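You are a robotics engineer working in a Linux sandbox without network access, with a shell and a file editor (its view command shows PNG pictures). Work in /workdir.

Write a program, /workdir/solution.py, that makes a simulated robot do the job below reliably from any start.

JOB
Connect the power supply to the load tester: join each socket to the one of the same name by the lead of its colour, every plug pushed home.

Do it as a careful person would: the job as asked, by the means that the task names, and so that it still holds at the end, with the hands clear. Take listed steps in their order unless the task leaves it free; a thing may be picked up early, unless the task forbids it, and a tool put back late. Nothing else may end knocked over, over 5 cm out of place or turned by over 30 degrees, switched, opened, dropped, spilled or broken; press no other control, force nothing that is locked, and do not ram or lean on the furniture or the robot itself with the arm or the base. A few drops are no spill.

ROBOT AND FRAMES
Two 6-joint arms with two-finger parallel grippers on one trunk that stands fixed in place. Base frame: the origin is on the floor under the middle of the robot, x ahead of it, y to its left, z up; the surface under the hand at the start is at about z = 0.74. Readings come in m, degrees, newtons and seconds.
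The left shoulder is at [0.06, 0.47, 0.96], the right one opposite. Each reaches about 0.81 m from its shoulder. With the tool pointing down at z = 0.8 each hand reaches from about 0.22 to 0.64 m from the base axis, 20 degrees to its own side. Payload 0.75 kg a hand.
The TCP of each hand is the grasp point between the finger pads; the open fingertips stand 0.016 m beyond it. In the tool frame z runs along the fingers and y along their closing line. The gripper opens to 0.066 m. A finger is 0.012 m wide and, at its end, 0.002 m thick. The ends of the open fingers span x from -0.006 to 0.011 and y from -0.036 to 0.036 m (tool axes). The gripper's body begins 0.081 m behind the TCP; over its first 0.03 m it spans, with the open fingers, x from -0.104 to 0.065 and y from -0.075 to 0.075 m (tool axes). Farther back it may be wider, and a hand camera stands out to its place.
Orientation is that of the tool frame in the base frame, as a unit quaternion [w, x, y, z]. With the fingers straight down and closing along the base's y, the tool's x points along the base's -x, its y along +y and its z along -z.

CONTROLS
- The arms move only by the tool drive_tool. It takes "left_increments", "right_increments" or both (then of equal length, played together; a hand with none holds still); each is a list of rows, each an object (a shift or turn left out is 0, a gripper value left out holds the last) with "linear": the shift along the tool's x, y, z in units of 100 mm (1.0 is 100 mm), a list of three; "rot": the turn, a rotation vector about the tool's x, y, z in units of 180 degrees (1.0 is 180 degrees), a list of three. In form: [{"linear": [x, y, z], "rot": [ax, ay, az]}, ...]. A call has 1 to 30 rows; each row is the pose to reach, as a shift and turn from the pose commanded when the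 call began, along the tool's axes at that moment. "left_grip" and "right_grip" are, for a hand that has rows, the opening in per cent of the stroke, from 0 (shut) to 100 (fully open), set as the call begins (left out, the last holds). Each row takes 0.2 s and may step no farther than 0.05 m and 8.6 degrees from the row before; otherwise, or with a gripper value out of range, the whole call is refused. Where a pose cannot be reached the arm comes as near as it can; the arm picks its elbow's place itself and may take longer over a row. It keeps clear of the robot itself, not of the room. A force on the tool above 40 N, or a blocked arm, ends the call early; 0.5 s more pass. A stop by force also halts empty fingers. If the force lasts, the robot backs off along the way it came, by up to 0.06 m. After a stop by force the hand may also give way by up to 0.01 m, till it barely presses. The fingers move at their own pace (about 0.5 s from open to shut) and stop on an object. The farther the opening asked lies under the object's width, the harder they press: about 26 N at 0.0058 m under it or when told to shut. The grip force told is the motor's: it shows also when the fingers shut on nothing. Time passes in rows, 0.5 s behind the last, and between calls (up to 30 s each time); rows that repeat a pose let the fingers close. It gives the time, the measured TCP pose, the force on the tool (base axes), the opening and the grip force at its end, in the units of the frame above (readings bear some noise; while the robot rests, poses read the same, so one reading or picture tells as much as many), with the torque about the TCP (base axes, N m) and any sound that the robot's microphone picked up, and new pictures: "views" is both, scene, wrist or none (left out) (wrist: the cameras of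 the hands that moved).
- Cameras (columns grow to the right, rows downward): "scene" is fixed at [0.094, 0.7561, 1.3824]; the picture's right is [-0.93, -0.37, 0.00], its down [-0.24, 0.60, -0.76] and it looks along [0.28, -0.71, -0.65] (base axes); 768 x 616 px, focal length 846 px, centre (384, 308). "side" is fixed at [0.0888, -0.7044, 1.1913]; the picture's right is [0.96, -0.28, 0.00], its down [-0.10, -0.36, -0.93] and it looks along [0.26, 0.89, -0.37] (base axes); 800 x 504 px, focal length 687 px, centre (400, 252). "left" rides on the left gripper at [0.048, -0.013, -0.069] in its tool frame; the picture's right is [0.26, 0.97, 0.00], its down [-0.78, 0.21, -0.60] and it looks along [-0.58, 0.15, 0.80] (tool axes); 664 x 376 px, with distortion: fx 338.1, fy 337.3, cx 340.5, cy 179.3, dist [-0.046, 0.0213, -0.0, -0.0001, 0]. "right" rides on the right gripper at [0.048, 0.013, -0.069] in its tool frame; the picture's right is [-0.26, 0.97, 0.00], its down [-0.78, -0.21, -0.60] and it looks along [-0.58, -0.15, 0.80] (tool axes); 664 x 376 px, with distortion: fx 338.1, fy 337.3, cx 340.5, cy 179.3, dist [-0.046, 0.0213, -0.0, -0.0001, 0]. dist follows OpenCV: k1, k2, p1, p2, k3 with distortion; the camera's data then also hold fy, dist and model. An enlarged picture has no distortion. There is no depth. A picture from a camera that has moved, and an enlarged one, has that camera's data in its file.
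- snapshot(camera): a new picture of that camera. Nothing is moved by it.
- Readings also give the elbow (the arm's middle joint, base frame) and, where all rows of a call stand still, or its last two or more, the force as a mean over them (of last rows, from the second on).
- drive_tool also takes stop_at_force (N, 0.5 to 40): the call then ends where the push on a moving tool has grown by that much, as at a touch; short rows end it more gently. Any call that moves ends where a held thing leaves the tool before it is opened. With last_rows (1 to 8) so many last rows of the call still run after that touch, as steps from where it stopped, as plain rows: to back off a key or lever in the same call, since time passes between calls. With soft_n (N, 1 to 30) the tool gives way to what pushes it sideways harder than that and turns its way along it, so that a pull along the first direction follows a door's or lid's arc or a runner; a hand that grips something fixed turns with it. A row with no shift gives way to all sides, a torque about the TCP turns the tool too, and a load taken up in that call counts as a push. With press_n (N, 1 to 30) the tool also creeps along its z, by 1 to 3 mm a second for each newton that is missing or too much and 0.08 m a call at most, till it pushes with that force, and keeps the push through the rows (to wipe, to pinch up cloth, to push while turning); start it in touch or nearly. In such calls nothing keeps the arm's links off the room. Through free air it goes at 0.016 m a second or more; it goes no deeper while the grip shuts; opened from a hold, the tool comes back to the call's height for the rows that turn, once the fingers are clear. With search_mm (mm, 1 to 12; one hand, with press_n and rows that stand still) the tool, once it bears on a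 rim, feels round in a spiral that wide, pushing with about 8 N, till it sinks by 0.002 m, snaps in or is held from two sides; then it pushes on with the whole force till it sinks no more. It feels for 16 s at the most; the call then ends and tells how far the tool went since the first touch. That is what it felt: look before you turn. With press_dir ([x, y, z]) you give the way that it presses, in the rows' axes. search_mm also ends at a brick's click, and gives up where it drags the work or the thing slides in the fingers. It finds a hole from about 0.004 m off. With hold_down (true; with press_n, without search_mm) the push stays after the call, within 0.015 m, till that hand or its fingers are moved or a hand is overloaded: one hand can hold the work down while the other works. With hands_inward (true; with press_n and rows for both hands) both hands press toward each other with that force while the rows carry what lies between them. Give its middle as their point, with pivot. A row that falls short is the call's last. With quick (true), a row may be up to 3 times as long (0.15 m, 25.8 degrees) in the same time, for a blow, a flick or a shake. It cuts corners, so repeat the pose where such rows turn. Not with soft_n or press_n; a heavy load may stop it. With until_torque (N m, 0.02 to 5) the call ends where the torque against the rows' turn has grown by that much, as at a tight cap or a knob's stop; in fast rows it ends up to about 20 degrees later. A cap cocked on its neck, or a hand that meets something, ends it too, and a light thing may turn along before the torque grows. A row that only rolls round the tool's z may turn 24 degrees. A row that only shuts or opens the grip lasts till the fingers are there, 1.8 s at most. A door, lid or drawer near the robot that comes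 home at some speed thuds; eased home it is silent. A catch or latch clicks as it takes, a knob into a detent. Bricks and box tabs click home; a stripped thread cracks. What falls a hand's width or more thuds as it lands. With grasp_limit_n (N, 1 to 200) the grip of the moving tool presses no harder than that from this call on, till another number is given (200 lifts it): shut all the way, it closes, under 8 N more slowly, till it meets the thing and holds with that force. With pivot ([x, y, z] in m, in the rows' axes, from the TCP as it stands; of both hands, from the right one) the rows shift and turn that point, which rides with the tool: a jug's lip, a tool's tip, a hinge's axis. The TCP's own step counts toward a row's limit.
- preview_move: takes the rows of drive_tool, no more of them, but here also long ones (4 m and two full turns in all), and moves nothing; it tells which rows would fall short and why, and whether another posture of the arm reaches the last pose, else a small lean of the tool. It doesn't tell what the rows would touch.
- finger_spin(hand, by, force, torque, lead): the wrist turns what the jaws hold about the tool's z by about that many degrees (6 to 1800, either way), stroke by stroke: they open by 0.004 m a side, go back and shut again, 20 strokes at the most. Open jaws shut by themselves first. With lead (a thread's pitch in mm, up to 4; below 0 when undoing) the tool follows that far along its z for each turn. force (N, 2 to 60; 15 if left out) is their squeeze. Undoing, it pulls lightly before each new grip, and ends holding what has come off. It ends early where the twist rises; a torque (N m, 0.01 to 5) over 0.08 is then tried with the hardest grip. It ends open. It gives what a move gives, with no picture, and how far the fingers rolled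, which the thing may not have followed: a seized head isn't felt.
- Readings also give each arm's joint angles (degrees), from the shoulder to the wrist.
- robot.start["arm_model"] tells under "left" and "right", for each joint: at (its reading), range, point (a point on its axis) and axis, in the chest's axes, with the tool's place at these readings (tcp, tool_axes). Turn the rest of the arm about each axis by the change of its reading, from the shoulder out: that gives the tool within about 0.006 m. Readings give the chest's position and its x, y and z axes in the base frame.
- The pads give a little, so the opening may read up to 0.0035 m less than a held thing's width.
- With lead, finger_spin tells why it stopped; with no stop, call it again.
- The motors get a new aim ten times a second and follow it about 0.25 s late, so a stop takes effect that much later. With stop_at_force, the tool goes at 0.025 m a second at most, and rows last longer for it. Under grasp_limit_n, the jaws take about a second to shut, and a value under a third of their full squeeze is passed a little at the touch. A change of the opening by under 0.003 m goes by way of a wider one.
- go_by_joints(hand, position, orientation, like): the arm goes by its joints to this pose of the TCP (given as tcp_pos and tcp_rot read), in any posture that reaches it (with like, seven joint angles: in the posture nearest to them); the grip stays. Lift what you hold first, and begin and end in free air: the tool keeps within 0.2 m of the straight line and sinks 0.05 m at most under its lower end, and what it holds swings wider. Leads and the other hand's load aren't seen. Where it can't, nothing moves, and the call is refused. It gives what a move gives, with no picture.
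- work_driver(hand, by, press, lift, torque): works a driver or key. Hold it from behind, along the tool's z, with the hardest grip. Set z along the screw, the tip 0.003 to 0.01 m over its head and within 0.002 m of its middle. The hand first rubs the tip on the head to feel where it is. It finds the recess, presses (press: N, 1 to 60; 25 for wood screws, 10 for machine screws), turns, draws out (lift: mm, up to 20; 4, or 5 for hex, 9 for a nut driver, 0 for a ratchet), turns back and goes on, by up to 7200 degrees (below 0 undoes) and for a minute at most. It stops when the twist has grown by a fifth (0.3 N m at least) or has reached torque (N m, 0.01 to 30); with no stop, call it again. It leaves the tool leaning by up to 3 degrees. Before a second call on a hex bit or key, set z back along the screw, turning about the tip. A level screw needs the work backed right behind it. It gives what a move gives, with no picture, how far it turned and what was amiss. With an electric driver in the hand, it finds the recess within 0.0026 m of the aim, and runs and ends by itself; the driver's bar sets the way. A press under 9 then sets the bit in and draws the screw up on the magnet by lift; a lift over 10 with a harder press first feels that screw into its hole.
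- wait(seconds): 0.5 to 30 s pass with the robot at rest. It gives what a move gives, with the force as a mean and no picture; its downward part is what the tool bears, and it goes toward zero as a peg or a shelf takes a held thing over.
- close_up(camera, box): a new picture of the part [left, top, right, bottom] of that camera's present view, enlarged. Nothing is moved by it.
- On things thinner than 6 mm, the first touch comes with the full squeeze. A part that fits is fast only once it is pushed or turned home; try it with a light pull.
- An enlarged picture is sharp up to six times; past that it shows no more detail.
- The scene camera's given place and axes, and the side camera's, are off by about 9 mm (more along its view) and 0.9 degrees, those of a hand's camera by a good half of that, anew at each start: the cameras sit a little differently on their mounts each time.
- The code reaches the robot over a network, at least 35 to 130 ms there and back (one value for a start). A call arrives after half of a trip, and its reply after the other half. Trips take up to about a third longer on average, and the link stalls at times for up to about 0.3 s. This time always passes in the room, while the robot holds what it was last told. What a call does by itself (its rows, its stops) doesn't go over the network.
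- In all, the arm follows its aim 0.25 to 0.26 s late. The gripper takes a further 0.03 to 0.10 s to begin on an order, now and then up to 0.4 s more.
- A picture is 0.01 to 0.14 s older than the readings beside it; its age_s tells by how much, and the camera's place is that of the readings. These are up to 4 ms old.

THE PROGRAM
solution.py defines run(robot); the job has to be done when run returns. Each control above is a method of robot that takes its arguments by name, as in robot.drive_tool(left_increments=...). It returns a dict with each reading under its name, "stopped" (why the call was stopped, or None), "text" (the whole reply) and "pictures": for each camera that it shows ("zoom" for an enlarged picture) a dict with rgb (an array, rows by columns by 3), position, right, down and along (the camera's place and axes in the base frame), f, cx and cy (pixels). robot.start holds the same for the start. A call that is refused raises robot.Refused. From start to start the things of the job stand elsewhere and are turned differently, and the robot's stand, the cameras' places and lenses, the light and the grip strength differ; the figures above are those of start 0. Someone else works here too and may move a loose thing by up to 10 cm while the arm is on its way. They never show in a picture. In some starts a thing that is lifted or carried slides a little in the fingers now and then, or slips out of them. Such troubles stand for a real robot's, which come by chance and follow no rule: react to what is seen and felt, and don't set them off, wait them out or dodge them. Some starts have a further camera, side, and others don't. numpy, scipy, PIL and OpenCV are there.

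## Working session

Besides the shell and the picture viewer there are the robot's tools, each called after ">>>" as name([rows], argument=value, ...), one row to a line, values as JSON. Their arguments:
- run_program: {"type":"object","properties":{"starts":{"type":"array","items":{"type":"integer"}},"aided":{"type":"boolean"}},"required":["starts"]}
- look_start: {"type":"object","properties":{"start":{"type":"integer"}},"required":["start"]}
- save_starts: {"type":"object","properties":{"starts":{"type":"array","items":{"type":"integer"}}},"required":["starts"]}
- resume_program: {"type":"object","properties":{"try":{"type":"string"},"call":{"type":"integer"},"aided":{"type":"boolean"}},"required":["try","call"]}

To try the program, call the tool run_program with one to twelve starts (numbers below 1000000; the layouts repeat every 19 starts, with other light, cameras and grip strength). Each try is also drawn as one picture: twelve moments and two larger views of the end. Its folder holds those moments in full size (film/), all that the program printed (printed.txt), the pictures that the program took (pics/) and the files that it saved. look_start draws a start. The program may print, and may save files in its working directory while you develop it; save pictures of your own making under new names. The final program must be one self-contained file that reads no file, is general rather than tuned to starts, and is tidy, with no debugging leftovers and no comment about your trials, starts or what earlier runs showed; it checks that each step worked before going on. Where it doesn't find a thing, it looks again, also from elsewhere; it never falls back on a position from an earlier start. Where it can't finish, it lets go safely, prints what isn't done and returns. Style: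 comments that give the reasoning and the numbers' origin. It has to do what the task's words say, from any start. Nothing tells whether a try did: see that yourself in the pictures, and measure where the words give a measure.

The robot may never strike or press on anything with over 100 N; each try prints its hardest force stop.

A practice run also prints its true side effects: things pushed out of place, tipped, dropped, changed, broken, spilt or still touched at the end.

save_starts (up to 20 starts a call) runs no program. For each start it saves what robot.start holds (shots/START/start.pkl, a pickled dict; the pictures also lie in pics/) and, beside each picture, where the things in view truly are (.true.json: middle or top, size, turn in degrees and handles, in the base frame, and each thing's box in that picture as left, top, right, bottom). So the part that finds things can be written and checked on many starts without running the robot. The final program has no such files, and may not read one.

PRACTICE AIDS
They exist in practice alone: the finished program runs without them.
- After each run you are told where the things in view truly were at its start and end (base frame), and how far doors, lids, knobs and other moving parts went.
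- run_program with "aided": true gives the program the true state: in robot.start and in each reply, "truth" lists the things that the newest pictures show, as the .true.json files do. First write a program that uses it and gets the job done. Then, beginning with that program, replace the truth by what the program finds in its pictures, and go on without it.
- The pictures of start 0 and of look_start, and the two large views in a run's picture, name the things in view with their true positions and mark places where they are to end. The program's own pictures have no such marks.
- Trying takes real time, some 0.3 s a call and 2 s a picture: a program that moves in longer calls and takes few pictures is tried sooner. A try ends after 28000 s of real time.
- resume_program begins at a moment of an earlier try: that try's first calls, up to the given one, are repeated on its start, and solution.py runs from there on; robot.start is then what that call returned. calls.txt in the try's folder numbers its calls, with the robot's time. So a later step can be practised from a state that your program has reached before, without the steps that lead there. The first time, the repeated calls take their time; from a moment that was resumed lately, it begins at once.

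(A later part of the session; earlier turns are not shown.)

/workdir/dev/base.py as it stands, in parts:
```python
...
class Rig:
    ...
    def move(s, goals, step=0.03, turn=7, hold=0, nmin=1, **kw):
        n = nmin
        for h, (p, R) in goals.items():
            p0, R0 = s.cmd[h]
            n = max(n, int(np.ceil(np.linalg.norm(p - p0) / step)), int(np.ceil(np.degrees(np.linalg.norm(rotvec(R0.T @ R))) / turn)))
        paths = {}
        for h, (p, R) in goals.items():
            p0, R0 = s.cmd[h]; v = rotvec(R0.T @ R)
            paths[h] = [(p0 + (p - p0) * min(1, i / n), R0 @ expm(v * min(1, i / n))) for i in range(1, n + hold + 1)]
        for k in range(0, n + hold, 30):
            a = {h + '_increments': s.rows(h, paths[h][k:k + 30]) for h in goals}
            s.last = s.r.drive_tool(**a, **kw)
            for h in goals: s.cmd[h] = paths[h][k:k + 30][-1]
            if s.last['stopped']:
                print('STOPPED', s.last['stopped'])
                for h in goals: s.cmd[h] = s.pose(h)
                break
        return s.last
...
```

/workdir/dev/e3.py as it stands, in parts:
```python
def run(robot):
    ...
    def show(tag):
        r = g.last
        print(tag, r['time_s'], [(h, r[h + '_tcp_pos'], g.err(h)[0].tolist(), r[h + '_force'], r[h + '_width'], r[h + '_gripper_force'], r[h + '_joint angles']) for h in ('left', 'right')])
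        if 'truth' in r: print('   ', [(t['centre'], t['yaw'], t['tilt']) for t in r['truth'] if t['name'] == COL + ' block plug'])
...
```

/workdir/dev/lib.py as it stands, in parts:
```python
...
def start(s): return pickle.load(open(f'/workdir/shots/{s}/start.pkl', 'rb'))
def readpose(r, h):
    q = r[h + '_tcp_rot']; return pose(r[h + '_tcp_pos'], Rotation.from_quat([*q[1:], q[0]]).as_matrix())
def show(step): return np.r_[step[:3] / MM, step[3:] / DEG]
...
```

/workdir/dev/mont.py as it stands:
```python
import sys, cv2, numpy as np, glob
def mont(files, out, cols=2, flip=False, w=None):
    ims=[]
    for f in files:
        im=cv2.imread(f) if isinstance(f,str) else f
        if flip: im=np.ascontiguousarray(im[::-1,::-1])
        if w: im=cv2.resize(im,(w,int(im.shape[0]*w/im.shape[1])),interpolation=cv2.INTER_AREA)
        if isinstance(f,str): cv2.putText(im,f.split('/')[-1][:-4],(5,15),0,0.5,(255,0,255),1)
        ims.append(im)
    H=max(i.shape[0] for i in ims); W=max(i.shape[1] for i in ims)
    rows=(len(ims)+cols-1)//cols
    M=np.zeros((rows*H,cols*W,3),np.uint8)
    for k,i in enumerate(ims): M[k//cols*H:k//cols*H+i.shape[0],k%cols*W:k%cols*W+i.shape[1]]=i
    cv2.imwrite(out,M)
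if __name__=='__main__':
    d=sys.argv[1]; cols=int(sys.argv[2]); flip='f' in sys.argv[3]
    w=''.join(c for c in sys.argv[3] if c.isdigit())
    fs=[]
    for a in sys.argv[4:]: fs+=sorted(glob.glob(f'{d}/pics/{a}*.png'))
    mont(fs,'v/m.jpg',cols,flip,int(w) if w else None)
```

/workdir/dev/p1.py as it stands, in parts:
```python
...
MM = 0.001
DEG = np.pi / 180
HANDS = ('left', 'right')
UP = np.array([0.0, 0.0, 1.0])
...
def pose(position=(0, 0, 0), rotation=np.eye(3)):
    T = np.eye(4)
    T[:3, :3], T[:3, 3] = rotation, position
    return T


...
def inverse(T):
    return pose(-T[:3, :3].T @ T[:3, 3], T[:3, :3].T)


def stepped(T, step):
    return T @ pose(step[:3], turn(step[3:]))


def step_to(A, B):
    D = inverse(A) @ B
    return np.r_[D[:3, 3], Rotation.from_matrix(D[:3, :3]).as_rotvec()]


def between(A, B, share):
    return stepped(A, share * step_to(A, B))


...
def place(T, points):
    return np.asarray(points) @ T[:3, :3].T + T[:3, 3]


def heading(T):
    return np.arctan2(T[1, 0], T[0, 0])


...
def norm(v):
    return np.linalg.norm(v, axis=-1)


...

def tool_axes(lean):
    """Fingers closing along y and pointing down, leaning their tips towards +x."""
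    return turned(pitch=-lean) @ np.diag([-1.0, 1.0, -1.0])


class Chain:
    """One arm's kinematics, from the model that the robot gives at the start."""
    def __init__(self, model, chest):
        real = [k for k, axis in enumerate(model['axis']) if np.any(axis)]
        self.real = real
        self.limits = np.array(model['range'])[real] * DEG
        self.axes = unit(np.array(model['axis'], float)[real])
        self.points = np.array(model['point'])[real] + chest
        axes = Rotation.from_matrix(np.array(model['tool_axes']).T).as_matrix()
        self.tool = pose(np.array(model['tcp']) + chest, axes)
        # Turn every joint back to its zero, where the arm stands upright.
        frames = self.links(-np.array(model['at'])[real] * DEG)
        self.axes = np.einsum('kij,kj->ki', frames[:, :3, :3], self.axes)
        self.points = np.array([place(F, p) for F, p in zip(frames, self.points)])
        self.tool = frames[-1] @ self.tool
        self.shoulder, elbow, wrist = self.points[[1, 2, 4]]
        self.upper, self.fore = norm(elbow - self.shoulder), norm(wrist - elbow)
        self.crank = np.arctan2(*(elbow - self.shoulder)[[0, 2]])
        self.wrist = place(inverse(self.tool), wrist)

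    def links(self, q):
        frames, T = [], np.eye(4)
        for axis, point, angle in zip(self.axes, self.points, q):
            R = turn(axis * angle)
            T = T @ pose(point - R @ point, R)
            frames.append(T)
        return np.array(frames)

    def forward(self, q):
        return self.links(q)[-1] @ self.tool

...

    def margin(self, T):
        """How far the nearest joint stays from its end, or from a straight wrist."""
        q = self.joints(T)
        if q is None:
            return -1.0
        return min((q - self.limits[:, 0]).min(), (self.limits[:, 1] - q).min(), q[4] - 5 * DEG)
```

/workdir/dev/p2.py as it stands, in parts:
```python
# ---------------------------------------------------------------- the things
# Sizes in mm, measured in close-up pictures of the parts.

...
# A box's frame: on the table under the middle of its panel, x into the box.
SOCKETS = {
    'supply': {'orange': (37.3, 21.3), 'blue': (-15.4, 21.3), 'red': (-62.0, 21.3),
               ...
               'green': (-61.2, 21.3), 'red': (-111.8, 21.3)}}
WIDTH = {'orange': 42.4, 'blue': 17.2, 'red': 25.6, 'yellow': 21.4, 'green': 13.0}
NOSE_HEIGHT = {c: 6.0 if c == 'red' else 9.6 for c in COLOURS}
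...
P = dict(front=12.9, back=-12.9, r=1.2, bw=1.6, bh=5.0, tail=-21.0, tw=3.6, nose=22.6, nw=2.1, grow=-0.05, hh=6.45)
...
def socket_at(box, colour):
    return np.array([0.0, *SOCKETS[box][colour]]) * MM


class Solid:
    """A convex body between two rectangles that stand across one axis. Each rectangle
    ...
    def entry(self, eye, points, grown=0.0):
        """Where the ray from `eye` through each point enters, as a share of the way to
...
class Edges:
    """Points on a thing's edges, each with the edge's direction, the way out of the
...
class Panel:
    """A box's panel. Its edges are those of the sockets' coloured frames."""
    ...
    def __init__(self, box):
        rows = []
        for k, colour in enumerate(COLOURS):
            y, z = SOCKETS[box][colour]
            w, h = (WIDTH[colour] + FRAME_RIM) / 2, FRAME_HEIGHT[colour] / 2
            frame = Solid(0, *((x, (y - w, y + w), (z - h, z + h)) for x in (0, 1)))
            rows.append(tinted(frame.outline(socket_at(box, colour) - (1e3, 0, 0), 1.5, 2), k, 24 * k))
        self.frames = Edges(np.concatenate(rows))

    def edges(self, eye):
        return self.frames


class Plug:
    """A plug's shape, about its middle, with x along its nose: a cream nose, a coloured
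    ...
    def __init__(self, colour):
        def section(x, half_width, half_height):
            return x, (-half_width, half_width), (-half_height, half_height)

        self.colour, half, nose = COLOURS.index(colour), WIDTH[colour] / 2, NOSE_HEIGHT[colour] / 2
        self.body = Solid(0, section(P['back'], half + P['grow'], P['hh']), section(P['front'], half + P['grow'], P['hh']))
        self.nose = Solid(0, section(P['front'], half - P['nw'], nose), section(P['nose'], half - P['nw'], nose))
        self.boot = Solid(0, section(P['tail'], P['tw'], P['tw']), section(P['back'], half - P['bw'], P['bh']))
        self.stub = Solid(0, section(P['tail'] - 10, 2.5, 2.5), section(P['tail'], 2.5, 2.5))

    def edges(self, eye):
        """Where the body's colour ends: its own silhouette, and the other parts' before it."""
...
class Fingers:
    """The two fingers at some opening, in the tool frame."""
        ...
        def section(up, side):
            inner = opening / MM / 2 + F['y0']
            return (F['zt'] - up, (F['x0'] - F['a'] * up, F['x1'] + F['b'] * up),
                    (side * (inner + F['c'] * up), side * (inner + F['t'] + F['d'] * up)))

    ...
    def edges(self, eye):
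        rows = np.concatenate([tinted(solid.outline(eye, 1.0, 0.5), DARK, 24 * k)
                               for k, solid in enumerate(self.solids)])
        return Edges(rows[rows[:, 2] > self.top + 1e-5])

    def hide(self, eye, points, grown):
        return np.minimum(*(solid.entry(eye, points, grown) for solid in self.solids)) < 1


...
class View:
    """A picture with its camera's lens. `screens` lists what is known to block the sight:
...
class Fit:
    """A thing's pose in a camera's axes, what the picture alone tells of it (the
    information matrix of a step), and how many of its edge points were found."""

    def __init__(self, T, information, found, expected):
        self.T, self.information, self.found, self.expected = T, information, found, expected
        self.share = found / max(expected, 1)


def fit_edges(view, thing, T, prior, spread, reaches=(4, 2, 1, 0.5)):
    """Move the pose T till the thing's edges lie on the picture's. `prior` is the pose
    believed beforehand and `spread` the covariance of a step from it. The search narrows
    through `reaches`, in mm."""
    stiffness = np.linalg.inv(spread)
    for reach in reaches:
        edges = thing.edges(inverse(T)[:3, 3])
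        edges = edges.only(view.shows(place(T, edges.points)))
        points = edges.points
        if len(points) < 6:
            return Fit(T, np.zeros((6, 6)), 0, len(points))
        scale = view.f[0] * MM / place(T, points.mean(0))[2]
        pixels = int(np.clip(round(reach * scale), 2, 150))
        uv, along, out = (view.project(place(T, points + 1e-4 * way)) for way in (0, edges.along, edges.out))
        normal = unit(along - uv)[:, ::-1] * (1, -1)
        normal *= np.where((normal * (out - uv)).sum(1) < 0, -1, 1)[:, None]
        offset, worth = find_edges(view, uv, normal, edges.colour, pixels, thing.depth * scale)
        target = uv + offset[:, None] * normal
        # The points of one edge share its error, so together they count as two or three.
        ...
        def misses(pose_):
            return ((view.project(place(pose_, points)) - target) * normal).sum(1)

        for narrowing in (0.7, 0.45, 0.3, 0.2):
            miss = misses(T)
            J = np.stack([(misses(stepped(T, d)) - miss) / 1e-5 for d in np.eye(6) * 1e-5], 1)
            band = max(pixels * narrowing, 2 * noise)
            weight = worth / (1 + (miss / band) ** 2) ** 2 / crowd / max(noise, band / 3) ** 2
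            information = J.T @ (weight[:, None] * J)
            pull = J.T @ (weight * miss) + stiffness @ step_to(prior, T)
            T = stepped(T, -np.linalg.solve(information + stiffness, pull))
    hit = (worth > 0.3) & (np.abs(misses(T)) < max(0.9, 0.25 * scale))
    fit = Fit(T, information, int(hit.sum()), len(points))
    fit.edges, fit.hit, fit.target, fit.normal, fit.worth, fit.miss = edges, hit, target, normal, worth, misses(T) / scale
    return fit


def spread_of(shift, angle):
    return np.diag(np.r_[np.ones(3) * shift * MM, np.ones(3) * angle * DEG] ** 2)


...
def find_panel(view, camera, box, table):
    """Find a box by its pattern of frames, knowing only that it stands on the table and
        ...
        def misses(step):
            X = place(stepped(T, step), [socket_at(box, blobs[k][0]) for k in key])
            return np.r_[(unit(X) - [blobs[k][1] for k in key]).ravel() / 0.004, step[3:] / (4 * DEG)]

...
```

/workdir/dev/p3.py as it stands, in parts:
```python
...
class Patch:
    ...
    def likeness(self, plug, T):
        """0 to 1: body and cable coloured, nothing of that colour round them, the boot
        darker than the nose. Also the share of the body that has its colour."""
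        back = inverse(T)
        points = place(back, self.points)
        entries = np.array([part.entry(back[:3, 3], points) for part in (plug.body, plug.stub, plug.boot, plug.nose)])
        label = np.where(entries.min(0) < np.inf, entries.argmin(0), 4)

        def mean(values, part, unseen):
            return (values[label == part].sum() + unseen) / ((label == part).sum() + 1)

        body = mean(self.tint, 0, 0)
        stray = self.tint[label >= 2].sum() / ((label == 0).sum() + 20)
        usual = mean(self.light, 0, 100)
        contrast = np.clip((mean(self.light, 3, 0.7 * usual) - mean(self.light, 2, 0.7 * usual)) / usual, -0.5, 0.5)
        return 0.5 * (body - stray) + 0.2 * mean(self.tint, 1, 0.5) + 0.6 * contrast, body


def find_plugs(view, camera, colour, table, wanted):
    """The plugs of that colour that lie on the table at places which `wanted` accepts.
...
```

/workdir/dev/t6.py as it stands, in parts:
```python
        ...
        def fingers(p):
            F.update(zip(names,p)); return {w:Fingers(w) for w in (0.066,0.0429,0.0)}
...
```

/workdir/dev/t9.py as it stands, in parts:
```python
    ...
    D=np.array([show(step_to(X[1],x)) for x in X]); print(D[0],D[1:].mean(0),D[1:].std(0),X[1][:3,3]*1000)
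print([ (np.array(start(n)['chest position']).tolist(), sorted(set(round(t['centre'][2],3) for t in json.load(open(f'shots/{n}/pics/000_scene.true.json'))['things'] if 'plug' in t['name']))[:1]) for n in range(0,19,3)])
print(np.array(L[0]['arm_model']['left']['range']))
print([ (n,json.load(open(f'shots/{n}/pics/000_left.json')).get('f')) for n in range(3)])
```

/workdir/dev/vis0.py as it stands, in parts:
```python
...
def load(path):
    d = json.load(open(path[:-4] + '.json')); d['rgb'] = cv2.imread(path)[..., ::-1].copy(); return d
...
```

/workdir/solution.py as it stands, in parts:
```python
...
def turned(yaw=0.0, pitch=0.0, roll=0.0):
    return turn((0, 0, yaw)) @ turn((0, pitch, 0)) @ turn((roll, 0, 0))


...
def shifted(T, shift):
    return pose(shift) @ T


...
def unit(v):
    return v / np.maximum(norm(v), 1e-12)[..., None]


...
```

```bash
cd /workdir; python3 - <<'EOF'
s=open('dev/p2.py').read()
i=s.index("SOCKETS = {"); j=s.index("WIDTH = {")
s=s[:i]+"""BOXES = {'supply': (140, 150, 86), 'tester': (110, 260, 58)}  # depth, width, height
SOCKETS = {
    'supply': {'orange': (46.7, 26.0), 'blue': (-6.0, 26.0), 'red': (-52.6, 26.0),
               'yellow': (14.3, 62.2), 'green': (-30.3, 62.2)},
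    'tester': {'orange': (98.8, 27.0), 'yellow': (42.2, 27.0), 'blue': (-6.4, 27.0),
               'green': (-52.9, 27.0), 'red': (-103.5, 27.0)}}
"""+s[j:]
s=s.replace("""        self.frames = Edges(np.concatenate(rows))
""","""        self.frames = Edges(np.concatenate(rows))
        depth, width, height = BOXES[box]
        self.case = Solid(0, *((x, (-width / 2, width / 2), (0, height)) for x in (0, depth)))
""")
s=s.replace("""    def hide(self, eye, points, grown):
        return np.minimum(*(solid.entry(eye, points, grown) for solid in self.solids)) < 1
""","").replace("""        return Edges(rows[rows[:, 2] > self.top + 1e-5])

""","""        return Edges(rows[rows[:, 2] > self.top + 1e-5])
""")
s=s.replace("""        self.stub = Solid(0, section(P['tail'] - 10, 2.5, 2.5), section(P['tail'], 2.5, 2.5))
""","""        self.stub = Solid(0, section(P['tail'] - 10, 2.5, 2.5), section(P['tail'], 2.5, 2.5))
        self.parts = (self.body, self.stub, self.boot, self.nose)
""")
s=s.replace("""            pull = J.T @ (weight * miss) + stiffness @ step_to(prior, T)
            T = stepped(T, -np.linalg.solve(information + stiffness, pull))
""","""            pull = J.T @ (weight * miss)
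            step = -np.linalg.solve(information + stiffness, pull + stiffness @ step_to(prior, T))
            T = stepped(T, step)
""").replace("""    fit = Fit(T, information, int(hit.sum()), len(points))
""","""    fit = Fit(T, information, pull + information @ step, int(hit.sum()), len(points))
""").replace("return Fit(T, np.zeros((6, 6)), 0, len(points))","return Fit(T, np.zeros((6, 6)), np.zeros(6), 0, len(points))")
s=s.replace("""    def __init__(self, T, information, found, expected):
        self.T, self.information, self.found, self.expected = T, information, found, expected
        self.share = found / max(expected, 1)""","""    def __init__(self, T, information, pull, found, expected):
        self.T, self.information, self.pull = T, information, pull
        self.found, self.expected, self.share = found, expected, found / max(expected, 1)""")
s=s.replace("""what the picture alone tells of it (the
    information matrix of a step), and how many of its edge points were found.""","""what the picture alone tells of it (the
    curvature and slope of its misfit for a step), and how many edge points were found.""")
s=s.replace("    fit.edges, fit.hit, fit.target, fit.normal, fit.worth, fit.miss = edges, hit, target, normal, worth, misses(T) / scale\n","    fit.edges, fit.hit, fit.target, fit.normal, fit.worth, fit.miss = edges, hit, target, normal, worth, misses(T) / scale  # dev\n")
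open('dev/p2.py','w').write(s)
s=open('dev/p3.py').read()
s=s.replace("for part in (plug.body, plug.stub, plug.boot, plug.nose)])","for part in plug.parts])")
open('dev/p3.py','w').write(s)
s=open('dev/p1.py').read()
i=s.index("\n    def margin(self, T):")
s=s[:i]
s=s.replace('''def tool_axes(lean):''','''def carried(T):
    """The matrix that turns a step of T's parent frame into the same step in T's axes."""
    R = T[:3, :3].T
    return np.block([[R, -R @ np.cross(np.eye(3), T[:3, 3])], [np.zeros((3, 3)), R]])


def tool_axes(lean):''')
open('dev/p1.py','w').write(s)
EOF
cat > dev/p4.py <<'EOF'


# ---------------------------------------------------------------- the arms

STROKE = 66 * MM


def read_pose(reply, hand):
    w, *xyz = reply[hand + '_tcp_rot']
    return pose(reply[hand + '_tcp_pos'], Rotation.from_quat([*xyz, w]).as_matrix())


class Arm:
    """Where one hand truly is, and what to command to bring it somewhere.

    The joints read some degrees off and the camera sits some millimetres off; `errors` and
    `mount` hold what the pictures have told of that. A joint also rests short of its command:
    by `sag`, and by `slack` against the way it last went. Both are learnt from each move."""

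    def __init__(self, hand, start):
        self.hand = hand
        self.chain = Chain(start['arm_model'][hand], np.array(start['chest position']))
        self.errors = np.zeros(12)  # six joint offsets, and a step at the flange
        self.told = inverse(read_pose(start, hand)) @ View(start['pictures'][hand]).read
        self.mount, self.pictures = self.told, 1
        # First guesses, from a staircase of small commands; the shoulder carries the most.
        self.sag = np.array([0, 1.0, 0.4, 0, 0, 0]) * DEG
        self.slack = np.array([0.2, 0.75, 0.45, 0.2, 0.2, 0.15]) * DEG
        self.doubt = np.tile(np.diag([0.3 * DEG, 0.15 * DEG]) ** 2, (6, 1, 1))
        self.way = np.zeros(6)
        self.grip = None  # the pose of a held plug in the tool frame
        self.note(start)
        self.lose_command()

    def note(self, reply):
        self.read = read_pose(reply, self.hand)
        q = self.chain.joints(self.read)
        self.q = np.array(reply[self.hand + '_joint angles'])[self.chain.real] * DEG if q is None else q
        self.opening = reply[self.hand + '_width']
        self.force = np.array(reply.get(self.hand + '_mean force', reply[self.hand + '_force']))

    def lose_command(self):
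        """The robot has changed the command by itself: take it to be where the arm rests."""
        self.command, self.known = self.chain.forward(self.q - self.sag), False
        self.doubt[:, 0, 0] += self.slack ** 2

    def tool_at(self, q):
        return stepped(self.chain.forward(q + self.errors[:6]), self.errors[6:])

    @property
    def tool(self):
        return self.tool_at(self.q)

    def joints_for(self, T):
        q = self.chain.joints(T @ inverse(stepped(np.eye(4), self.errors[6:])))
        return None if q is None else q - self.errors[:6]

    def margin(self, T):
        """How far a pose keeps every joint from its end and the wrist from going straight.
        The robot itself stays about 4 degrees short of a joint's end."""
        q = self.joints_for(T)
        if q is None:
            return -1.0
        low, high = self.chain.limits.T
        return min(min((q - low).min(), (high - q).min()) - 4 * DEG, q[4] - 6 * DEG)

    def commands(self, poses):
        """The commands that lead the tool through these poses, each just beyond the slack."""
        last, commands = self.q, []
        for T in poses:
            q = self.joints_for(T)
            if q is None:
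                raise Setback(f'the {self.hand} arm cannot reach')
            self.way = np.clip(self.way + (q - last) / (0.03 * DEG), -1, 1)
            commands.append(self.chain.forward(q - self.sag + self.way * self.slack))
            last = q
        return commands

    def learn(self, before):
        """A Kalman step for each joint's sag and slack. Rest places scatter by about 0.15
        degrees, more after a long move, and the sag changes with the posture."""
        asked = self.chain.joints(self.command)
        if asked is None:
            return
        surprise = self.q - asked - self.sag + self.way * self.slack
        for j, moved in enumerate(np.abs(self.q - before)):
            doubt = self.doubt[j] + np.diag([0.04 * DEG + 0.01 * moved, 0.02 * DEG]) ** 2
            h = np.array([1, -self.way[j]])
            gain = doubt @ h / (h @ doubt @ h + ((0.1 if j < 3 else 0.3) * DEG + 0.01 * moved) ** 2)
            self.sag[j] += gain[0] * surprise[j]
            self.slack[j] = np.clip(self.slack[j] + gain[1] * surprise[j], 0, 2 * DEG)
            self.doubt[j] = doubt - np.outer(gain, h @ doubt)

    def view(self, picture):
        """A picture of this hand's camera, with the joint angles at which it was taken."""
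        view = View(picture)
        self.pictures += 1
        self.told = between(self.told, inverse(self.read) @ view.read, 1 / self.pictures)
        q = self.chain.joints(view.read @ inverse(self.told))
        view.arm, view.q, view.opening = self, self.q if q is None else q, self.opening
        view.screens = self.screens(1.0)
        return view

    def screens(self, margin):
        return [(solid, self.mount, margin) for solid in Fingers(self.opening, 75).solids]

    def camera(self, view):
        return self.tool_at(view.q) @ self.mount

    def levers(self, q, T):
        """How the pose T, as seen from the hand, steps with each of the arm's errors."""
        frames = self.chain.links(q + self.errors[:6])
        axes = np.einsum('kij,kj->ki', frames[:, :3, :3], self.chain.axes)
        points = np.array([place(F, p) for F, p in zip(frames, self.chain.points)])
        joints = carried(T) @ np.c_[np.cross(points, axes), axes].T
        return -np.c_[joints, carried(inverse(self.tool_at(q)) @ T)]


class Setback(Exception):
    """A step didn't work out; the job goes on from a fresh look."""


class Rig:
    """Moves the arms through true poses."""

    def __init__(self, robot):
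        self.robot = robot
        self.left, self.right = self.arms = [Arm(hand, robot.start) for hand in HANDS]
        self.reply = robot.start

    def note(self, reply):
        self.reply = reply
        for arm in self.arms:
            arm.note(reply)

    def sync(self, arm):
        """Rows count from the commanded pose, which a move by the joints sets outright."""
        if arm.known:
            return
        x, y, z, w = Rotation.from_matrix(arm.command[:3, :3]).as_quat()
        try:
            self.note(self.robot.go_by_joints(hand=arm.hand, position=arm.command[:3, 3].tolist(), orientation=[w, x, y, z]))
            arm.known = not self.reply['stopped']
        except self.robot.Refused:
            pass

    def drive(self, routes, pace=30, hold=0, openings=None, look=False, touching=False, **options):
        """Take the arms through their lists of poses together, `pace` mm a row. Gives the
        arms' new Views if asked to look. `touching` says that something may hold an arm back."""
        rows = {arm: [arm.tool] for arm in routes}
        for leg in range(max(map(len, routes.values()))):
            ends = {arm: (rows[arm][-1], route[min(leg, len(route) - 1)]) for arm, route in routes.items()}
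            steps = [step_to(*pair) for pair in ends.values()]
            # A row may turn by 8.6 degrees; 6 leave room for taking up the slack.
            count = max(max(norm(s[:3]) / MM / pace, norm(s[3:]) / DEG / min(6, pace / 2)) for s in steps)
            count = max(1, int(np.ceil(count)))
            for arm, pair in ends.items():
                rows[arm] += [between(*pair, k / count) for k in range(1, count + 1)]
        commands = {arm: arm.commands(poses[1:] + poses[-1:] * hold) for arm, poses in rows.items()}
        before = {arm: arm.q for arm in routes}
        if self.send(commands, openings, look, **options) and not touching:
            for arm in routes:
                arm.learn(before[arm])
        return self.views(routes) if look else None

    def send(self, commands, openings=None, look=False, **options):
        """Send commanded poses, 30 rows a call. Tells whether all were played."""
        total = len(next(iter(commands.values())))
        for first in range(0, total, 30):
            for arm, poses in commands.items():
                steps = [step_to(arm.command, T) for T in poses[first:first + 30]]
                options[arm.hand + '_increments'] = [
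                    {'linear': (s[:3] * 10).tolist(), 'rot': (s[3:] / np.pi).tolist()} for s in steps]
                if openings and arm in openings:
                    options[arm.hand + '_grip'] = float(np.clip(100 * openings[arm] / STROKE, 0, 100))
            last = first + 30 >= total
            try:
                self.note(self.robot.drive_tool(views='wrist' if look and last else 'none', **options))
            except self.robot.Refused as refusal:
                raise Setback(f'a move was refused: {refusal}')
            short = any(str(value).startswith('row ') for value in self.reply.values() if isinstance(value, str))
            for arm, poses in commands.items():
                arm.command = poses[first:first + 30][-1]
                if self.reply['stopped'] or short or 'press_n' in options:
                    arm.lose_command()
            if self.reply['stopped'] or short:
                print('cut short', self.reply['stopped'], [k for k, v in self.reply.items() if isinstance(v, str) and v.startswith('row ')])  # dev
                return False
        return True

    def views(self, arms):
        pictures = self.reply.get('pictures') or {}
        return {arm: arm.view(pictures.get(arm.hand) or self.robot.snapshot(camera=arm.hand)['pictures'][arm.hand])
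                for arm in arms}

    def rest(self, arms, rows=1, openings=None, look=False, **options):
        """Hold the commands, to work the fingers or to take pictures of a still scene."""
        self.send({arm: [arm.command] * rows for arm in arms}, openings, look, **options)
        return self.views(arms) if look else None

    def settle(self, goals, tolerance, tries=4, at=(0, 0, 0.016)):
        """Correct till the tool's point `at` is within `tolerance` mm of where its goal has it."""
        for _ in range(tries):
            off = {arm: [T] for arm, T in goals.items() if norm(place(arm.tool, at) - place(T, at)) > tolerance * MM}
            if not off:
                break
            self.drive(off, pace=6, hold=1)


# ---------------------------------------------------------------- the bench

# Play in the gears scatters each joint by about this much between pictures.
PLAY = np.array([0.04, 0.04, 0.04, 0.1, 0.1, 0.1]) * DEG
TABLE = 0.74


class Bench:
    """The boxes' poses and the arms' errors, adjusted together to all sightings of the panels."""

    def __init__(self, arms):
        self.arms, self.panels = arms, {box: Panel(box) for box in BOXES}
        self.boxes, self.sightings = {}, []

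    def fit_fingers(self, arm, views):
        """The camera's true place on the hand, from the outlines of the open fingers."""
        prior, spread = inverse(arm.told), spread_of(6, 0.4)
        fits = [fit_edges(view, Fingers(view.opening), prior, prior, spread, (12, 8, 5, 3, 1.5, 0.7)) for view in views]
        best = max(fits, key=lambda fit: fit.found).T
        fits = [fit_edges(view, Fingers(view.opening), best, prior, spread, (1.5, 0.7)) for view in views]
        fits = [fit for fit in fits if fit.share > 0.4]
        stiffness = np.linalg.inv(spread)
        pull = stiffness @ step_to(prior, best) + sum(f.pull + f.information @ step_to(f.T, best) for f in fits)
        arm.mount = inverse(stepped(best, -np.linalg.solve(stiffness + sum(f.information for f in fits), pull)))
        return len(fits)

    def search(self, view):
        """Sight the panels by their patterns alone, as long as the arm's errors are unknown."""
        camera = view.arm.camera(view)
        for box in BOXES:
            fit = find_panel(view, camera, box, TABLE)
            if fit and fit.share > 0.45:
                self.boxes.setdefault(box, pose(place(camera, fit.T[:3, 3]) * (1, 1, 0) + TABLE * UP))
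                self.sightings.append((view.arm, view.q, box, fit))

    def sight(self, view, box, reaches=(3, 1.5, 0.7)):
        """Fit a panel where it is expected. Gives its pose as the arm's model has to take it
        at this posture, and the Fit."""
        camera = view.arm.camera(view)
        levers = view.arm.levers(view.q, self.boxes[box])[:, :6]
        spread = levers @ np.diag((2 * PLAY) ** 2) @ levers.T + spread_of(0.5, 0.05)
        expected = inverse(camera) @ self.boxes[box]
        fit = fit_edges(view, self.panels[box], expected, expected, spread, reaches)
        if fit.found < 12 or fit.share < 0.35:
            return self.boxes[box], fit
        self.sightings.append((view.arm, view.q, box, fit))
        return camera @ fit.T, fit

    def adjust(self):
        """Gauss-Newton over twelve errors an arm and a box's x, y, z and yaw."""
        # The wrist joints read degrees off, the big ones tenths; the boxes stand on the table.
        arm_spread = np.r_[np.array([0.3, 0.5, 0.5, 3, 3, 3]) * DEG, np.array([1, 1, 2.5]) * MM, np.full(3, 0.4 * DEG)]
        stiffness = 1 / np.r_[np.tile(arm_spread, 2), np.tile([1, 1, 0.7 * MM, 3 * DEG], 2)] ** 2
        for round_ in range(6):
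            off = np.zeros(32)
            off[:24] = np.concatenate([arm.errors for arm in self.arms])
            for box, T in self.boxes.items():
                off[24 + 4 * list(BOXES).index(box):][:4] = 0, 0, T[2, 3] - TABLE, heading(T)
            curvature, slope = np.diag(stiffness), stiffness * off
            self.misfits = []  # dev
            for arm, q, box, fit in self.sightings:
                levers = arm.levers(q, self.boxes[box])
                J = np.zeros((6, 32))
                J[:, 12 * self.arms.index(arm):][:, :12] = levers
                J[[0, 1, 2, 5], 24 + 4 * list(BOXES).index(box) + np.arange(4)] = 1
                play = levers[:, :6] @ np.diag(PLAY ** 2) @ levers[:, :6].T + spread_of(0.15, 0.05)
                soften = np.linalg.inv(np.eye(6) + fit.information @ play)
                step = step_to(fit.T, inverse(arm.tool_at(q) @ arm.mount) @ self.boxes[box])
                information, pull = soften @ fit.information, soften @ (fit.pull + fit.information @ step)
                misfit = step @ information @ step
                weight = 1 / (1 + misfit / (25 if round_ > 2 else 2500))
                self.misfits.append(misfit)  # dev
                curvature, slope = curvature + weight * J.T @ information @ J, slope + weight * J.T @ pull
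            change = -np.linalg.solve(curvature, slope)
            for k, arm in enumerate(self.arms):
                arm.errors = arm.errors + change[12 * k:][:12]
            for box, T in self.boxes.items():
                x, y, z, yaw = change[24 + 4 * list(BOXES).index(box):][:4]
                self.boxes[box] = stepped(T, np.array([x, y, z, 0, 0, yaw]))

    def socket(self, box, colour):
        return self.boxes[box] @ pose(socket_at(box, colour))

    def screens(self, camera):
        return [(self.panels[box].case, inverse(T) @ camera, 0.0) for box, T in self.boxes.items()]
EOF
cat > dev/t2.py <<'EOF'
from lib import *
import time
for n in (10,8):
    L=pickle.load(open(f'runs/005_start{n}/log.pkl','rb')); s=dict(L[0]); s['pictures']=start(n)['pictures']; t=time.time()
    arms=[Arm(h,s) for h in HANDS]; b=Bench(arms); V={a:[] for a in arms}
    for r in L[1:]:
        for a in arms:
            if a.hand in r.get('pictures',{}): a.note(r); v=a.view(r['pictures'][a.hand]); v.screens=[]; V[a].append(v)
    for a in arms:
        print(b.fit_fingers(a,V[a][:6]),show(step_to(a.told,a.mount)))
        for v in V[a]: v.screens=a.screens(1.0)
    for k in (0,2,4,5,6):
        for a in arms: b.search(V[a][k])
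    b.adjust(); print(time.time()-t,len(b.sightings),np.round(b.misfits))
    for rep in range(2):
        for a in arms: print(a.hand,a.errors[:6]/DEG,show(a.errors[6:]))
        for x,T in b.boxes.items(): print(x,T[:3,3]*1000,heading(T)/DEG)
        if rep: break
        b.sightings=[]
        for a in arms:
            o=[]
            for v in V[a]:
                for box in BOXES:
                    T,f=b.sight(v,box)
                    if f.found>60: o.append((T[:3,3]-b.boxes[box][:3,3])*1000)
            print('pred rms',np.sqrt(np.mean(np.square(o),0)),np.abs(o).max(0),len(o))
        b.adjust(); print(time.time()-t,np.round(b.misfits))
EOF
export OMP_NUM_THREADS=1 OPENBLAS_NUM_THREADS=1; time timeout 500 python3 dev/t2.py
```

```text
6 [ 5.8  -1.18 -1.03 -0.01  0.08  0.25]
6 [ 5.12  2.51 -1.22 -0.65 -0.26  0.48]
4.8823771476745605 10 [ 3. 16.  3.  2.  9. 63.  3.  9.  1.  3.]
left [-0.01 -0.19 -0.08  1.31  2.27 -5.36] [ 0.89  0.56  1.16  0.25 -0.    0.1 ]
right [-0.   -0.23 -0.22  1.4   0.81  3.08] [ 1.4   0.2   3.46  0.21 -0.11  0.05]
supply [463.16 189.13 740.11] -1.039436967272539
tester [468.42 -68.33 740.17] 0.2814514974853495
pred rms [0.74 0.73 0.44] [1.79 1.62 0.81] 17
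pred rms [0.77 1.11 1.11] [1.56 3.04 4.46] 18
6.900185823440552 [ 3.  5.  3.  8.  7.  3.  1.  2.  1.  2.  1.  5.  0.  1.  1.  0.  1.  3.  4.  1.  3.  6.  1.  2.  5.  2.  2.  5. 11.  2.  4.  2.  2.  1.  2.]
left [-0.4  -0.45  0.17  1.34  2.13 -4.97] [ 0.7  -0.57  0.61 -0.06  0.18  0.09]
right [-0.28 -0.21 -0.25  1.52  0.96  2.84] [ 1.88 -0.31  2.6   0.06  0.02  0.05]
supply [463.81 192.06 741.01] -0.22666408118614526
tester [468.62 -70.72 740.26] 0.19016933730846033
6 [-0.59 -0.22 -6.59 -0.51 -0.26 -0.58]
6 [ 7.25  3.52  0.76 -0.05  0.11  0.53]
4.556139230728149 11 [ 3.  3. 11.  2.  6.  9. 27.  2.  8.  7.  2.]
left [ 0.52  0.13 -0.44 -1.31 -1.24  0.09] [ 1.95  0.58  0.36  0.31 -0.07 -0.  ]
right [ 0.44 -0.06 -0.23 -2.26 -0.26 -2.43] [ 1.18  0.03  1.43  0.02  0.22 -0.04]
supply [526.93 192.13 740.36] -0.8470106095673677
tester [525.17 -80.39 739.97] -0.6699812454958258
pred rms [1.39 1.65 0.63] [2.59 3.07 1.03] 18
pred rms [0.7  0.82 0.47] [1.85 1.89 1.01] 21
6.6577489376068115 [ 2.  2.  7.  1.  2.  7.  5.  4. 10.  3. 15.  3.  3.  7.  3. 45. 22.  3.  3.  2.  2.  3.  3.  0.  2.  5.  2.  2.  2.  2.  2.  0.  5.  2.  2.  1.  4. 18.  0.  1.  1.  0.  0.  0.  1.]
left [ 0.42 -0.06 -0.06 -1.34 -1.4   0.64] [ 2.07 -0.42 -1.14  0.09 -0.04 -0.01]
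right [ 0.53  0.11 -0.52 -2.41 -0.17 -2.66] [ 1.44  0.33  0.58 -0.09  0.32 -0.05]
supply [525.2  194.24 741.03] -0.22042754678001553
tester [525.05 -78.04 741.13] -0.30443470071682055
real	0m15.896s
user	0m13.763s
sys	0m1.245s
```

```bash
cd /workdir; sed -i 's/np.array(\[1, 1, 2.5\]) \* MM, np.full/np.array([1.5, 1, 2.5]) * MM, np.full/' dev/p4.py
cat > dev/p5.py <<'EOF'


# ---------------------------------------------------------------- handling

TIP = np.array([3.3, 0, 16]) * MM  # the middle between the fingertips, in the tool frame
NOSE = 22.6 * MM                   # from a plug's middle to the end of its nose
HOME = 12.9 * MM                   # from a plug's middle to the panel, when it is home


def grip_on(lean, height=-2.0):
    """A plug's pose in the tool frame, with the fingertips on the rear half of its body."""
    R = tool_axes(lean)
    return inverse(pose(np.array([-5, 0, height]) * MM - R @ TIP, R))


class Hands:
    """Looking, picking and plugging in."""

    def __init__(self, robot):
        self.rig = Rig(robot)
        self.left, self.right = self.arms = self.rig.arms
        self.bench = Bench(self.arms)
        self.lying = {colour: [] for colour in COLOURS}

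    def aimed(self, arm, target, R, distance):
        """The tool pose from which the camera sees `target` just below the fingertips."""
        eye = arm.mount[:3, 3]
        sight = eye + unit(np.array([9, 0, 25]) * MM - eye) * distance
        return pose(target - R @ sight, R)

    def look_from(self, goals):
        """Go to those of the poses that are in reach, and take pictures there."""
        routes = {arm: [T] for arm, T in goals.items() if arm.margin(T) > 2 * DEG}
        return self.rig.drive(routes, pace=36, hold=1, look=True) if routes else {}

    def calibrate(self):
        """Find the boxes, and learn the arms' errors by seeing them from several sides."""
        rig, bench = self.rig, self.bench
        for arm in self.arms:
            rig.sync(arm)
        seen = [rig.rest(self.arms, 3, {arm: STROKE for arm in self.arms}, look=True)]
        for arm in self.arms:
            bench.fit_fingers(arm, [seen[0][arm]])
        # The bench lies ahead; sweep along it till both boxes have shown.
        for side in (0, 0.09, -0.09, 0.18, -0.18):
            seen.append(self.look_from({arm: self.aimed(arm, (0.49, y + side, TABLE + 0.03), tool_axes(28 * DEG), 0.28)
                                        for arm, y in zip(self.arms, (0.2, -0.07))}))
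            for view in seen[-1].values():
                bench.search(view)
            if len(bench.boxes) == 2:
                break
        else:
            return False
        for yaw, lean, roll, distance in ((0, 15, 0, 0.22), (28, 22, 8, 0.22), (25, 36, -10, 0.19),
                                          (-5, 30, 0, 0.19), (-25, 36, 10, 0.21), (-28, 18, -8, 0.23)):
            R = turned(yaw * DEG, 0, roll * DEG) @ tool_axes(lean * DEG)
            seen.append(self.look_from({arm: self.aimed(arm, place(bench.boxes[box], (0, 0, 0.035)), R, distance)
                                        for arm, box in zip(self.arms, BOXES)}))
            for view in seen[-1].values():
                bench.search(view)
        for arm in self.arms:
            bench.fit_fingers(arm, [views[arm] for views in seen if arm in views])
        bench.adjust()
        # With the errors roughly known, panels that were only partly in view count as well.
        bench.sightings = []
        for views in seen[1:]:
            for view, box in itertools.product(views.values(), BOXES):
                bench.sight(view, box, (5, 3, 1.5, 0.7))
        bench.adjust()
        return True

    def plugs_in(self, view, colour, near=None, within=0.0):
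        """Loose plugs in a view, as (worth, pose), optionally only those near a place."""
        camera = view.arm.camera(view)
        view.screens = view.arm.screens(1.0) + self.bench.screens(camera)

        def wanted(point):
            return 0.1 < point[0] < 0.65 and (near is None or norm(point - near) < within)

        found = []
        for fit in find_plugs(view, camera, colour, TABLE, wanted):
            whole = len(Plug(colour).edges(inverse(fit.T)[:3, 3]).points)
            print(colour, (camera @ fit.T)[:3, 3].round(3), round(fit.likeness, 2), fit.found, fit.expected, whole, file=LOG)  # dev
            if fit.likeness > 0.55 and fit.share > 0.5 and fit.found > 0.4 * whole:
                found.append((fit.likeness + fit.found / whole - norm(fit.T[:3, 3]), camera @ fit.T))
        return found

    def survey(self):
        """Look the table over from above and note where the loose plugs lie."""
        front, middle = self.bench.boxes['supply'][0, 3], np.mean([T[1, 3] for T in self.bench.boxes.values()])
        found, self.overview = {colour: [] for colour in COLOURS}, []
        for depth, apart, lean in ((0.27, 0.20, -12), (0.17, 0.16, -10), (0.07, 0.20, -5)):
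            views = self.look_from({arm: self.aimed(arm, (front - depth, middle + side * apart, TABLE), tool_axes(lean * DEG), 0.32)
                                    for arm, side in zip(self.arms, (1, -1))})
            self.overview += views.values()
            for view, colour in itertools.product(views.values(), COLOURS):
                found[colour] += self.plugs_in(view, colour)
        for colour in COLOURS:
            self.lying[colour] = []
            for _, T in sorted(found[colour], key=lambda item: -item[0]):
                if all(norm(T[:3, 3] - other[:3, 3]) > 0.025 for other in self.lying[colour]):
                    self.lying[colour].append(T)
            self.lying[colour] = sorted(self.lying[colour][:2], key=lambda T: -T[1, 3])

    def pick(self, colour, plugs, leans):
        """Grasp plugs, one an arm. Two looks on the way down make up for the arm's errors."""
        rig, width = self.rig, WIDTH[colour] * MM
        plugs = dict(plugs)

        def above(arm, up, back=0.0):
            return shifted(plugs[arm] @ pose((-back * MM, 0, 0)), up * MM * UP) @ inverse(grip_on(leans[arm]))

        rig.drive({arm: [above(arm, 100, 30)] for arm in plugs}, openings={arm: min(STROKE, width + 24 * MM) for arm in plugs})
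        for up, back in ((42, 25), (17, 0)):
            views = rig.drive({arm: [above(arm, up, back)] for arm in plugs}, pace=15, hold=1, look=True)
            for arm, view in views.items():
                found = self.plugs_in(view, colour, plugs[arm][:3, 3], 0.03)
                if not found:
                    raise Setback(f'the {colour} plug is not where it was')
                new = max(found, key=lambda item: item[0])[1]
                print('refit', arm.hand, (step_to(plugs[arm], new) / np.r_[[MM] * 3, [DEG] * 3]).round(1), file=LOG)  # dev
                plugs[arm] = new
        rig.drive({arm: [above(arm, 15)] for arm in plugs}, pace=6, hold=1, openings={arm: width + 9 * MM for arm in plugs})
        rig.settle({arm: above(arm, 15) for arm in plugs}, 1.5, 2)
        rig.drive({arm: [above(arm, 0)] for arm in plugs}, pace=5, hold=1)
        rig.settle({arm: above(arm, 0) for arm in plugs}, 1.2, 2)
        rig.rest(plugs, 3, {arm: 0 for arm in plugs})
        for arm in plugs:
            arm.grip = inverse(arm.tool) @ plugs[arm]
            print('grip', arm.hand, arm.opening, (step_to(grip_on(leans[arm]), arm.grip) / np.r_[[MM] * 3, [DEG] * 3]).round(1), file=LOG)  # dev
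            # The fingers have centred the plug and squared it up.
            step = step_to(grip_on(leans[arm]), arm.grip) * (1, 0, 1, 0, 1, 0)
            arm.grip = stepped(grip_on(leans[arm]), step)

    def see_grip(self, view, colour):
        """Measure how the held plug sits. It can only slide and tip between the fingers."""
        arm = view.arm
        view.screens = arm.screens(0.0)
        prior = inverse(arm.mount) @ arm.grip
        spread = np.diag([2 * MM, 0.3 * MM, 1.5 * MM, 0.7 * DEG, 3 * DEG, 0.7 * DEG]) ** 2
        fit = fit_edges(view, Plug(colour), prior, prior, spread, (3, 1.5, 0.8, 0.5))
        print('held', arm.hand, fit.found, fit.expected, (step_to(prior, fit.T) / np.r_[[MM] * 3, [DEG] * 3]).round(1), file=LOG)  # dev
        SHOWN.append((view, [fit]))  # dev
        if fit.share > 0.5:
            arm.grip = arm.mount @ fit.T
        view.screens = arm.screens(1.0) + [(part, inverse(fit.T), 0.6) for part in Plug(colour).parts]
        return fit
EOF
cat > dev/rec.py <<'EOF'


import io, pickle, traceback
LOG, SHOWN = io.StringIO(), []


class Recorder:
    def __init__(self, robot):
        self.robot, self.start, self.Refused = robot, robot.start, robot.Refused
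        self.calls = [('start', {}, self.slim(robot.start))]

    def slim(self, reply):
        out = dict(reply)
        out['pictures'] = {k: {a: b for a, b in p.items() if a != 'rgb'} for k, p in (reply.get('pictures') or {}).items()}
        return out

    def __getattr__(self, name):
        def call(**kw):
            try:
                reply = getattr(self.robot, name)(**kw)
            except self.Refused as e:
                self.calls.append((name, pickle.loads(pickle.dumps(kw)), str(e)))
                raise
            self.calls.append((name, pickle.loads(pickle.dumps(kw)), self.slim(reply)))
            extra = [f'{k}: {v}'[:150] for k, v in reply.items() if isinstance(v, str) and k != 'text']
            print(f"#{len(self.calls) - 1} t={reply.get('time_s')} {name}", *([list(reply['pictures'])] if reply.get('pictures') else []), *extra, file=LOG)
            return reply
        return call


_run = run


def run(robot):
    rec = Recorder(robot)
    try:
        _run(rec)
    except Exception:
        print(traceback.format_exc()[-1200:])
    finally:
        if not getattr(robot, 'replay', False):
            pickle.dump(rec.calls, open('calls.pkl', 'wb'))
            open('log.txt', 'w').write(LOG.getvalue())
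EOF
cat > dev/build.sh <<'EOF'
#!/bin/bash
# build.sh [experiment]: the parts, an experiment's run() if given, and the recorder
cd /workdir; cat dev/p[0-9]*.py ${1:+dev/$1.py} dev/rec.py > solution.py; python3 -m py_compile solution.py && wc -l solution.py
EOF
chmod +x dev/build.sh
cat > dev/e6.py <<'EOF'


def run(robot):
    H = Hands(robot); rig, bench = H.rig, H.bench; U = np.r_[[MM] * 3, [DEG] * 3]
    np.set_printoptions(precision=2, suppress=True, linewidth=200)
    print(H.calibrate(), file=LOG)
    for a in H.arms: print(a.hand, a.errors[:6] / DEG, a.errors[6:] / U, a.sag / DEG, a.slack / DEG, file=LOG)
    for b, T in bench.boxes.items(): print(b, T[:3, 3] * 1000, heading(T) / DEG, file=LOG)
    H.survey()
    colour = 'red'
    plugs = dict(zip(H.arms, H.lying[colour])); leans = {a: 24 * DEG for a in H.arms}
    H.pick(colour, plugs, leans)
    box = dict(zip(H.arms, BOXES))
    def at(arm, S, gap, y=0, z=0):
        return S @ pose((-NOSE - gap * MM, y * MM, z * MM)) @ inverse(arm.grip)
    S = {a: bench.socket(box[a], colour) for a in H.arms}
    views = rig.drive({a: [shifted(a.tool, 0.07 * UP)] for a in H.arms}, pace=15, look=True)
    for v in views.values(): H.see_grip(v, colour)
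    rig.drive({a: [at(a, S[a], 45, 0, 50), at(a, S[a], 20)] for a in H.arms}, pace=20)
    def rel(a): return step_to(S[a], a.tool @ a.grip @ pose((NOSE, 0, 0))) / U
    def look(arms):
        for a, v in rig.rest(arms, look=True).items():
            H.see_grip(v, colour)
            B, fit = bench.sight(v, box[a]); SHOWN[-1][1].append(fit)
            S[a] = B @ pose(socket_at(box[a], colour))
            print('panel', a.hand, fit.found, fit.expected, step_to(bench.socket(box[a], colour), S[a]) / U, 'rel', rel(a), file=LOG)
    look(H.arms)
    rig.drive({a: [at(a, S[a], 7)] for a in H.arms}, pace=5, hold=1); look(H.arms)
    for a, offsets in ((H.left, [(0, 3), (2.5, 0), (0, -2.2), (-1.7, 0), (0, 1.5), (1, 0), (0, 0)]), (H.right, [(0, 0)])):
        for y, z in offsets:
            rig.drive({a: [at(a, S[a], 10, y, z), at(a, S[a], 5, y, z)]}, pace=4, hold=1)
            rig.settle({a: at(a, S[a], 5, y, z)}, 0.7)
            print('try', a.hand, y, z, rel(a), a.force, file=LOG)
            for gap in (1, -3, -7, -11, -15):
                if gap > -4: T = at(a, S[a], gap, y, z); rig.drive({a: [T]}, pace=2, hold=1, touching=True)
                else: rig.send({a: [shifted(a.command, (0.002 * k, 0, 0)) for k in (1, 2, 2)]})
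                print('   ', gap, rel(a), a.force, file=LOG)
                if a.force[0] < -14: break
            look([a])
            if rel(a)[0] > 4: break
            rig.send({a: [shifted(a.command, (-0.004 * k, 0, 0)) for k in (1, 2, 3)]})
        for k in range(8):
            rig.send({a: [shifted(a.command, (0.002 * k, 0, 0)) for k in (1, 2, 2)]}); print('  push', rel(a), a.force, file=LOG)
            if a.force[0] < -24: break
        look([a])
        for k in range(8):
            rig.send({a: [shifted(a.command, (-0.002 * k, 0, 0)) for k in (1, 2, 2)]}); print('  pull', rel(a), a.force, file=LOG)
            if a.force[0] > 10: break
        look([a])
        rig.send({a: [shifted(a.command, (0.002 * k, 0, 0)) for k in (1, 2, 3)]})
    rig.rest(H.arms, 3, {a: 0.034 for a in H.arms})
    for v in rig.drive({a: [shifted(a.tool, (-0.02, 0, 0.04))] for a in H.arms}, pace=8, look=True).values(): SHOWN.append((v, []))
EOF
dev/build.sh e6
```

```text
1076 solution.py
```

>>> run_program(starts=[5], aided=true)

```text
start 5: the program ran to its end; ended at 205 s after 144 calls; force stops 0; side effects: none; picture: runs/007_start5/film.png
truly, at the start (base frame, m): orange test lead middle [0.229, 0.083, 0.744]; orange block plug middle [0.232, 0.304, 0.746], turned -1.0 degrees; orange block plug middle [0.226, -0.138, 0.746], turned 179.0 degrees; blue test lead middle [0.3, 0.12, 0.744]; blue block plug middle [0.318, 0.34, 0.746], turned -4.0 degrees; blue block plug middle [0.275, -0.1, 0.746], turned 171.0 degrees; red test lead middle [0.309, -0.015, 0.744]; red block plug middle [0.333, 0.205, 0.746], turned -7.0 degrees; red block plug middle [0.278, -0.233, 0.746], turned 169.0 degrees; yellow test lead middle [0.379, 0.109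, 0.744]; yellow block plug middle [0.406, 0.328, 0.746], turned -7.0 degrees; yellow block plug middle [0.352, -0.111, 0.746], turned 173.0 degrees; green test lead middle [0.425, 0.031, 0.744]; green block plug middle [0.436, 0.252, 0.746], turned -3.0 degrees; green block plug middle [0.413, -0.189, 0.746], turned 177.0 degrees
truly, at the end (base frame, m): orange test lead middle [0.229, 0.083, 0.744]; orange block plug middle [0.232, 0.304, 0.746], turned -1.0 degrees; orange block plug middle [0.226, -0.138, 0.746], turned 179.0 degrees; blue test lead middle [0.3, 0.12, 0.744]; blue block plug middle [0.318, 0.34, 0.746], turned -4.0 degrees; blue block plug middle [0.275, -0.1, 0.746], turned 171.0 degrees; red test lead middle [0.36, -0.017, 0.751]; red block plug middle [0.444, 0.156, 0.752], turned -53.0 degrees; red block plug middle [0.441, -0.19, 0.748], turned -125.0 degrees; yellow test lead middle [0.379, 0.109, 0.744]; yellow block plug middle [0.406, 0.328, 0.746], turned -7.0 degrees; yellow block plug middle [0.353, -0.111, 0.746], turned 173.0 degrees; green test lead middle [0.424, 0.02, 0.744]; green block plug middle [0.436, 0.241, 0.746], turned -3.0 degrees; green block plug middle [0.415, -0.201, 0.746], turned 179.0 degrees; five key cap middle [0.542, 0.488, 0.754], turned -90.0 degrees
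```

```bash
cd /workdir; d=$(ls -d runs/* | tail -1); grep -v "drive_tool$" $d/log.txt | cut -c1-170 | head -190
```

```text
grep: runs/007_start5/log.txt: No such file or directory
```

```bash
cd /workdir; d=runs/007_start5; ls -la $d; cat $d/printed.txt | tail -20; ls $d/pics | grep -c png
```

```text
total 1272
drwxr-xr-x  4 agent agent    4096 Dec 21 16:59 .
drwxr-xr-x 10 agent agent    4096 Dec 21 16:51 ..
-rw-r--r--  1 agent agent    3145 Jan  1  1970 calls.txt
drwxr-xr-x  2 agent agent    4096 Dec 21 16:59 film
-rw-r--r--  1 agent agent 1225400 Jan  1  1970 film.png
drwxr-xr-x  2 agent agent    4096 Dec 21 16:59 pics
-rw-r--r--  1 agent agent       0 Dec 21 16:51 printed.txt
-rw-r--r--  1 agent agent   52487 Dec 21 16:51 solution.py
49
```

```bash
cd /workdir; sed -i "s/if not getattr(robot, 'replay', False):/if 'REPLAY' not in globals():/" dev/rec.py; d=runs/007_start5; ls $d/pics | grep png | tr '\n' ' '; python3 - <<'EOF'
import sys,glob; sys.path.insert(0,'dev')
from mont import mont
fs=sorted(glob.glob('runs/007_start5/pics/*.png')); mont(fs[-21:],'v/m.jpg',3,True,600)
EOF
```

```text
000_left.png 000_right.png 000_scene.png 000_side.png 003_left.png 003_right.png 004_left.png 004_right.png 006_left.png 006_right.png 007_left.png 007_right.png 008_left.png 008_right.png 010_left.png 010_right.png 011_left.png 011_right.png 012_left.png 014_left.png 014_right.png 015_left.png 015_right.png 017_left.png 017_right.png 020_left.png 020_right.png 021_left.png 021_right.png 029_left.png 029_right.png 032_left.png 032_right.png 034_left.png 034_right.png 048_left.png 062_left.png 075_left.png 089_left.png 102_left.png 109_left.png 119_left.png 127_left.png 138_left.png 149_right.png 159_right.png 169_right.png 172_left.png 172_right.png 
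```

View /workdir/v/m.jpg

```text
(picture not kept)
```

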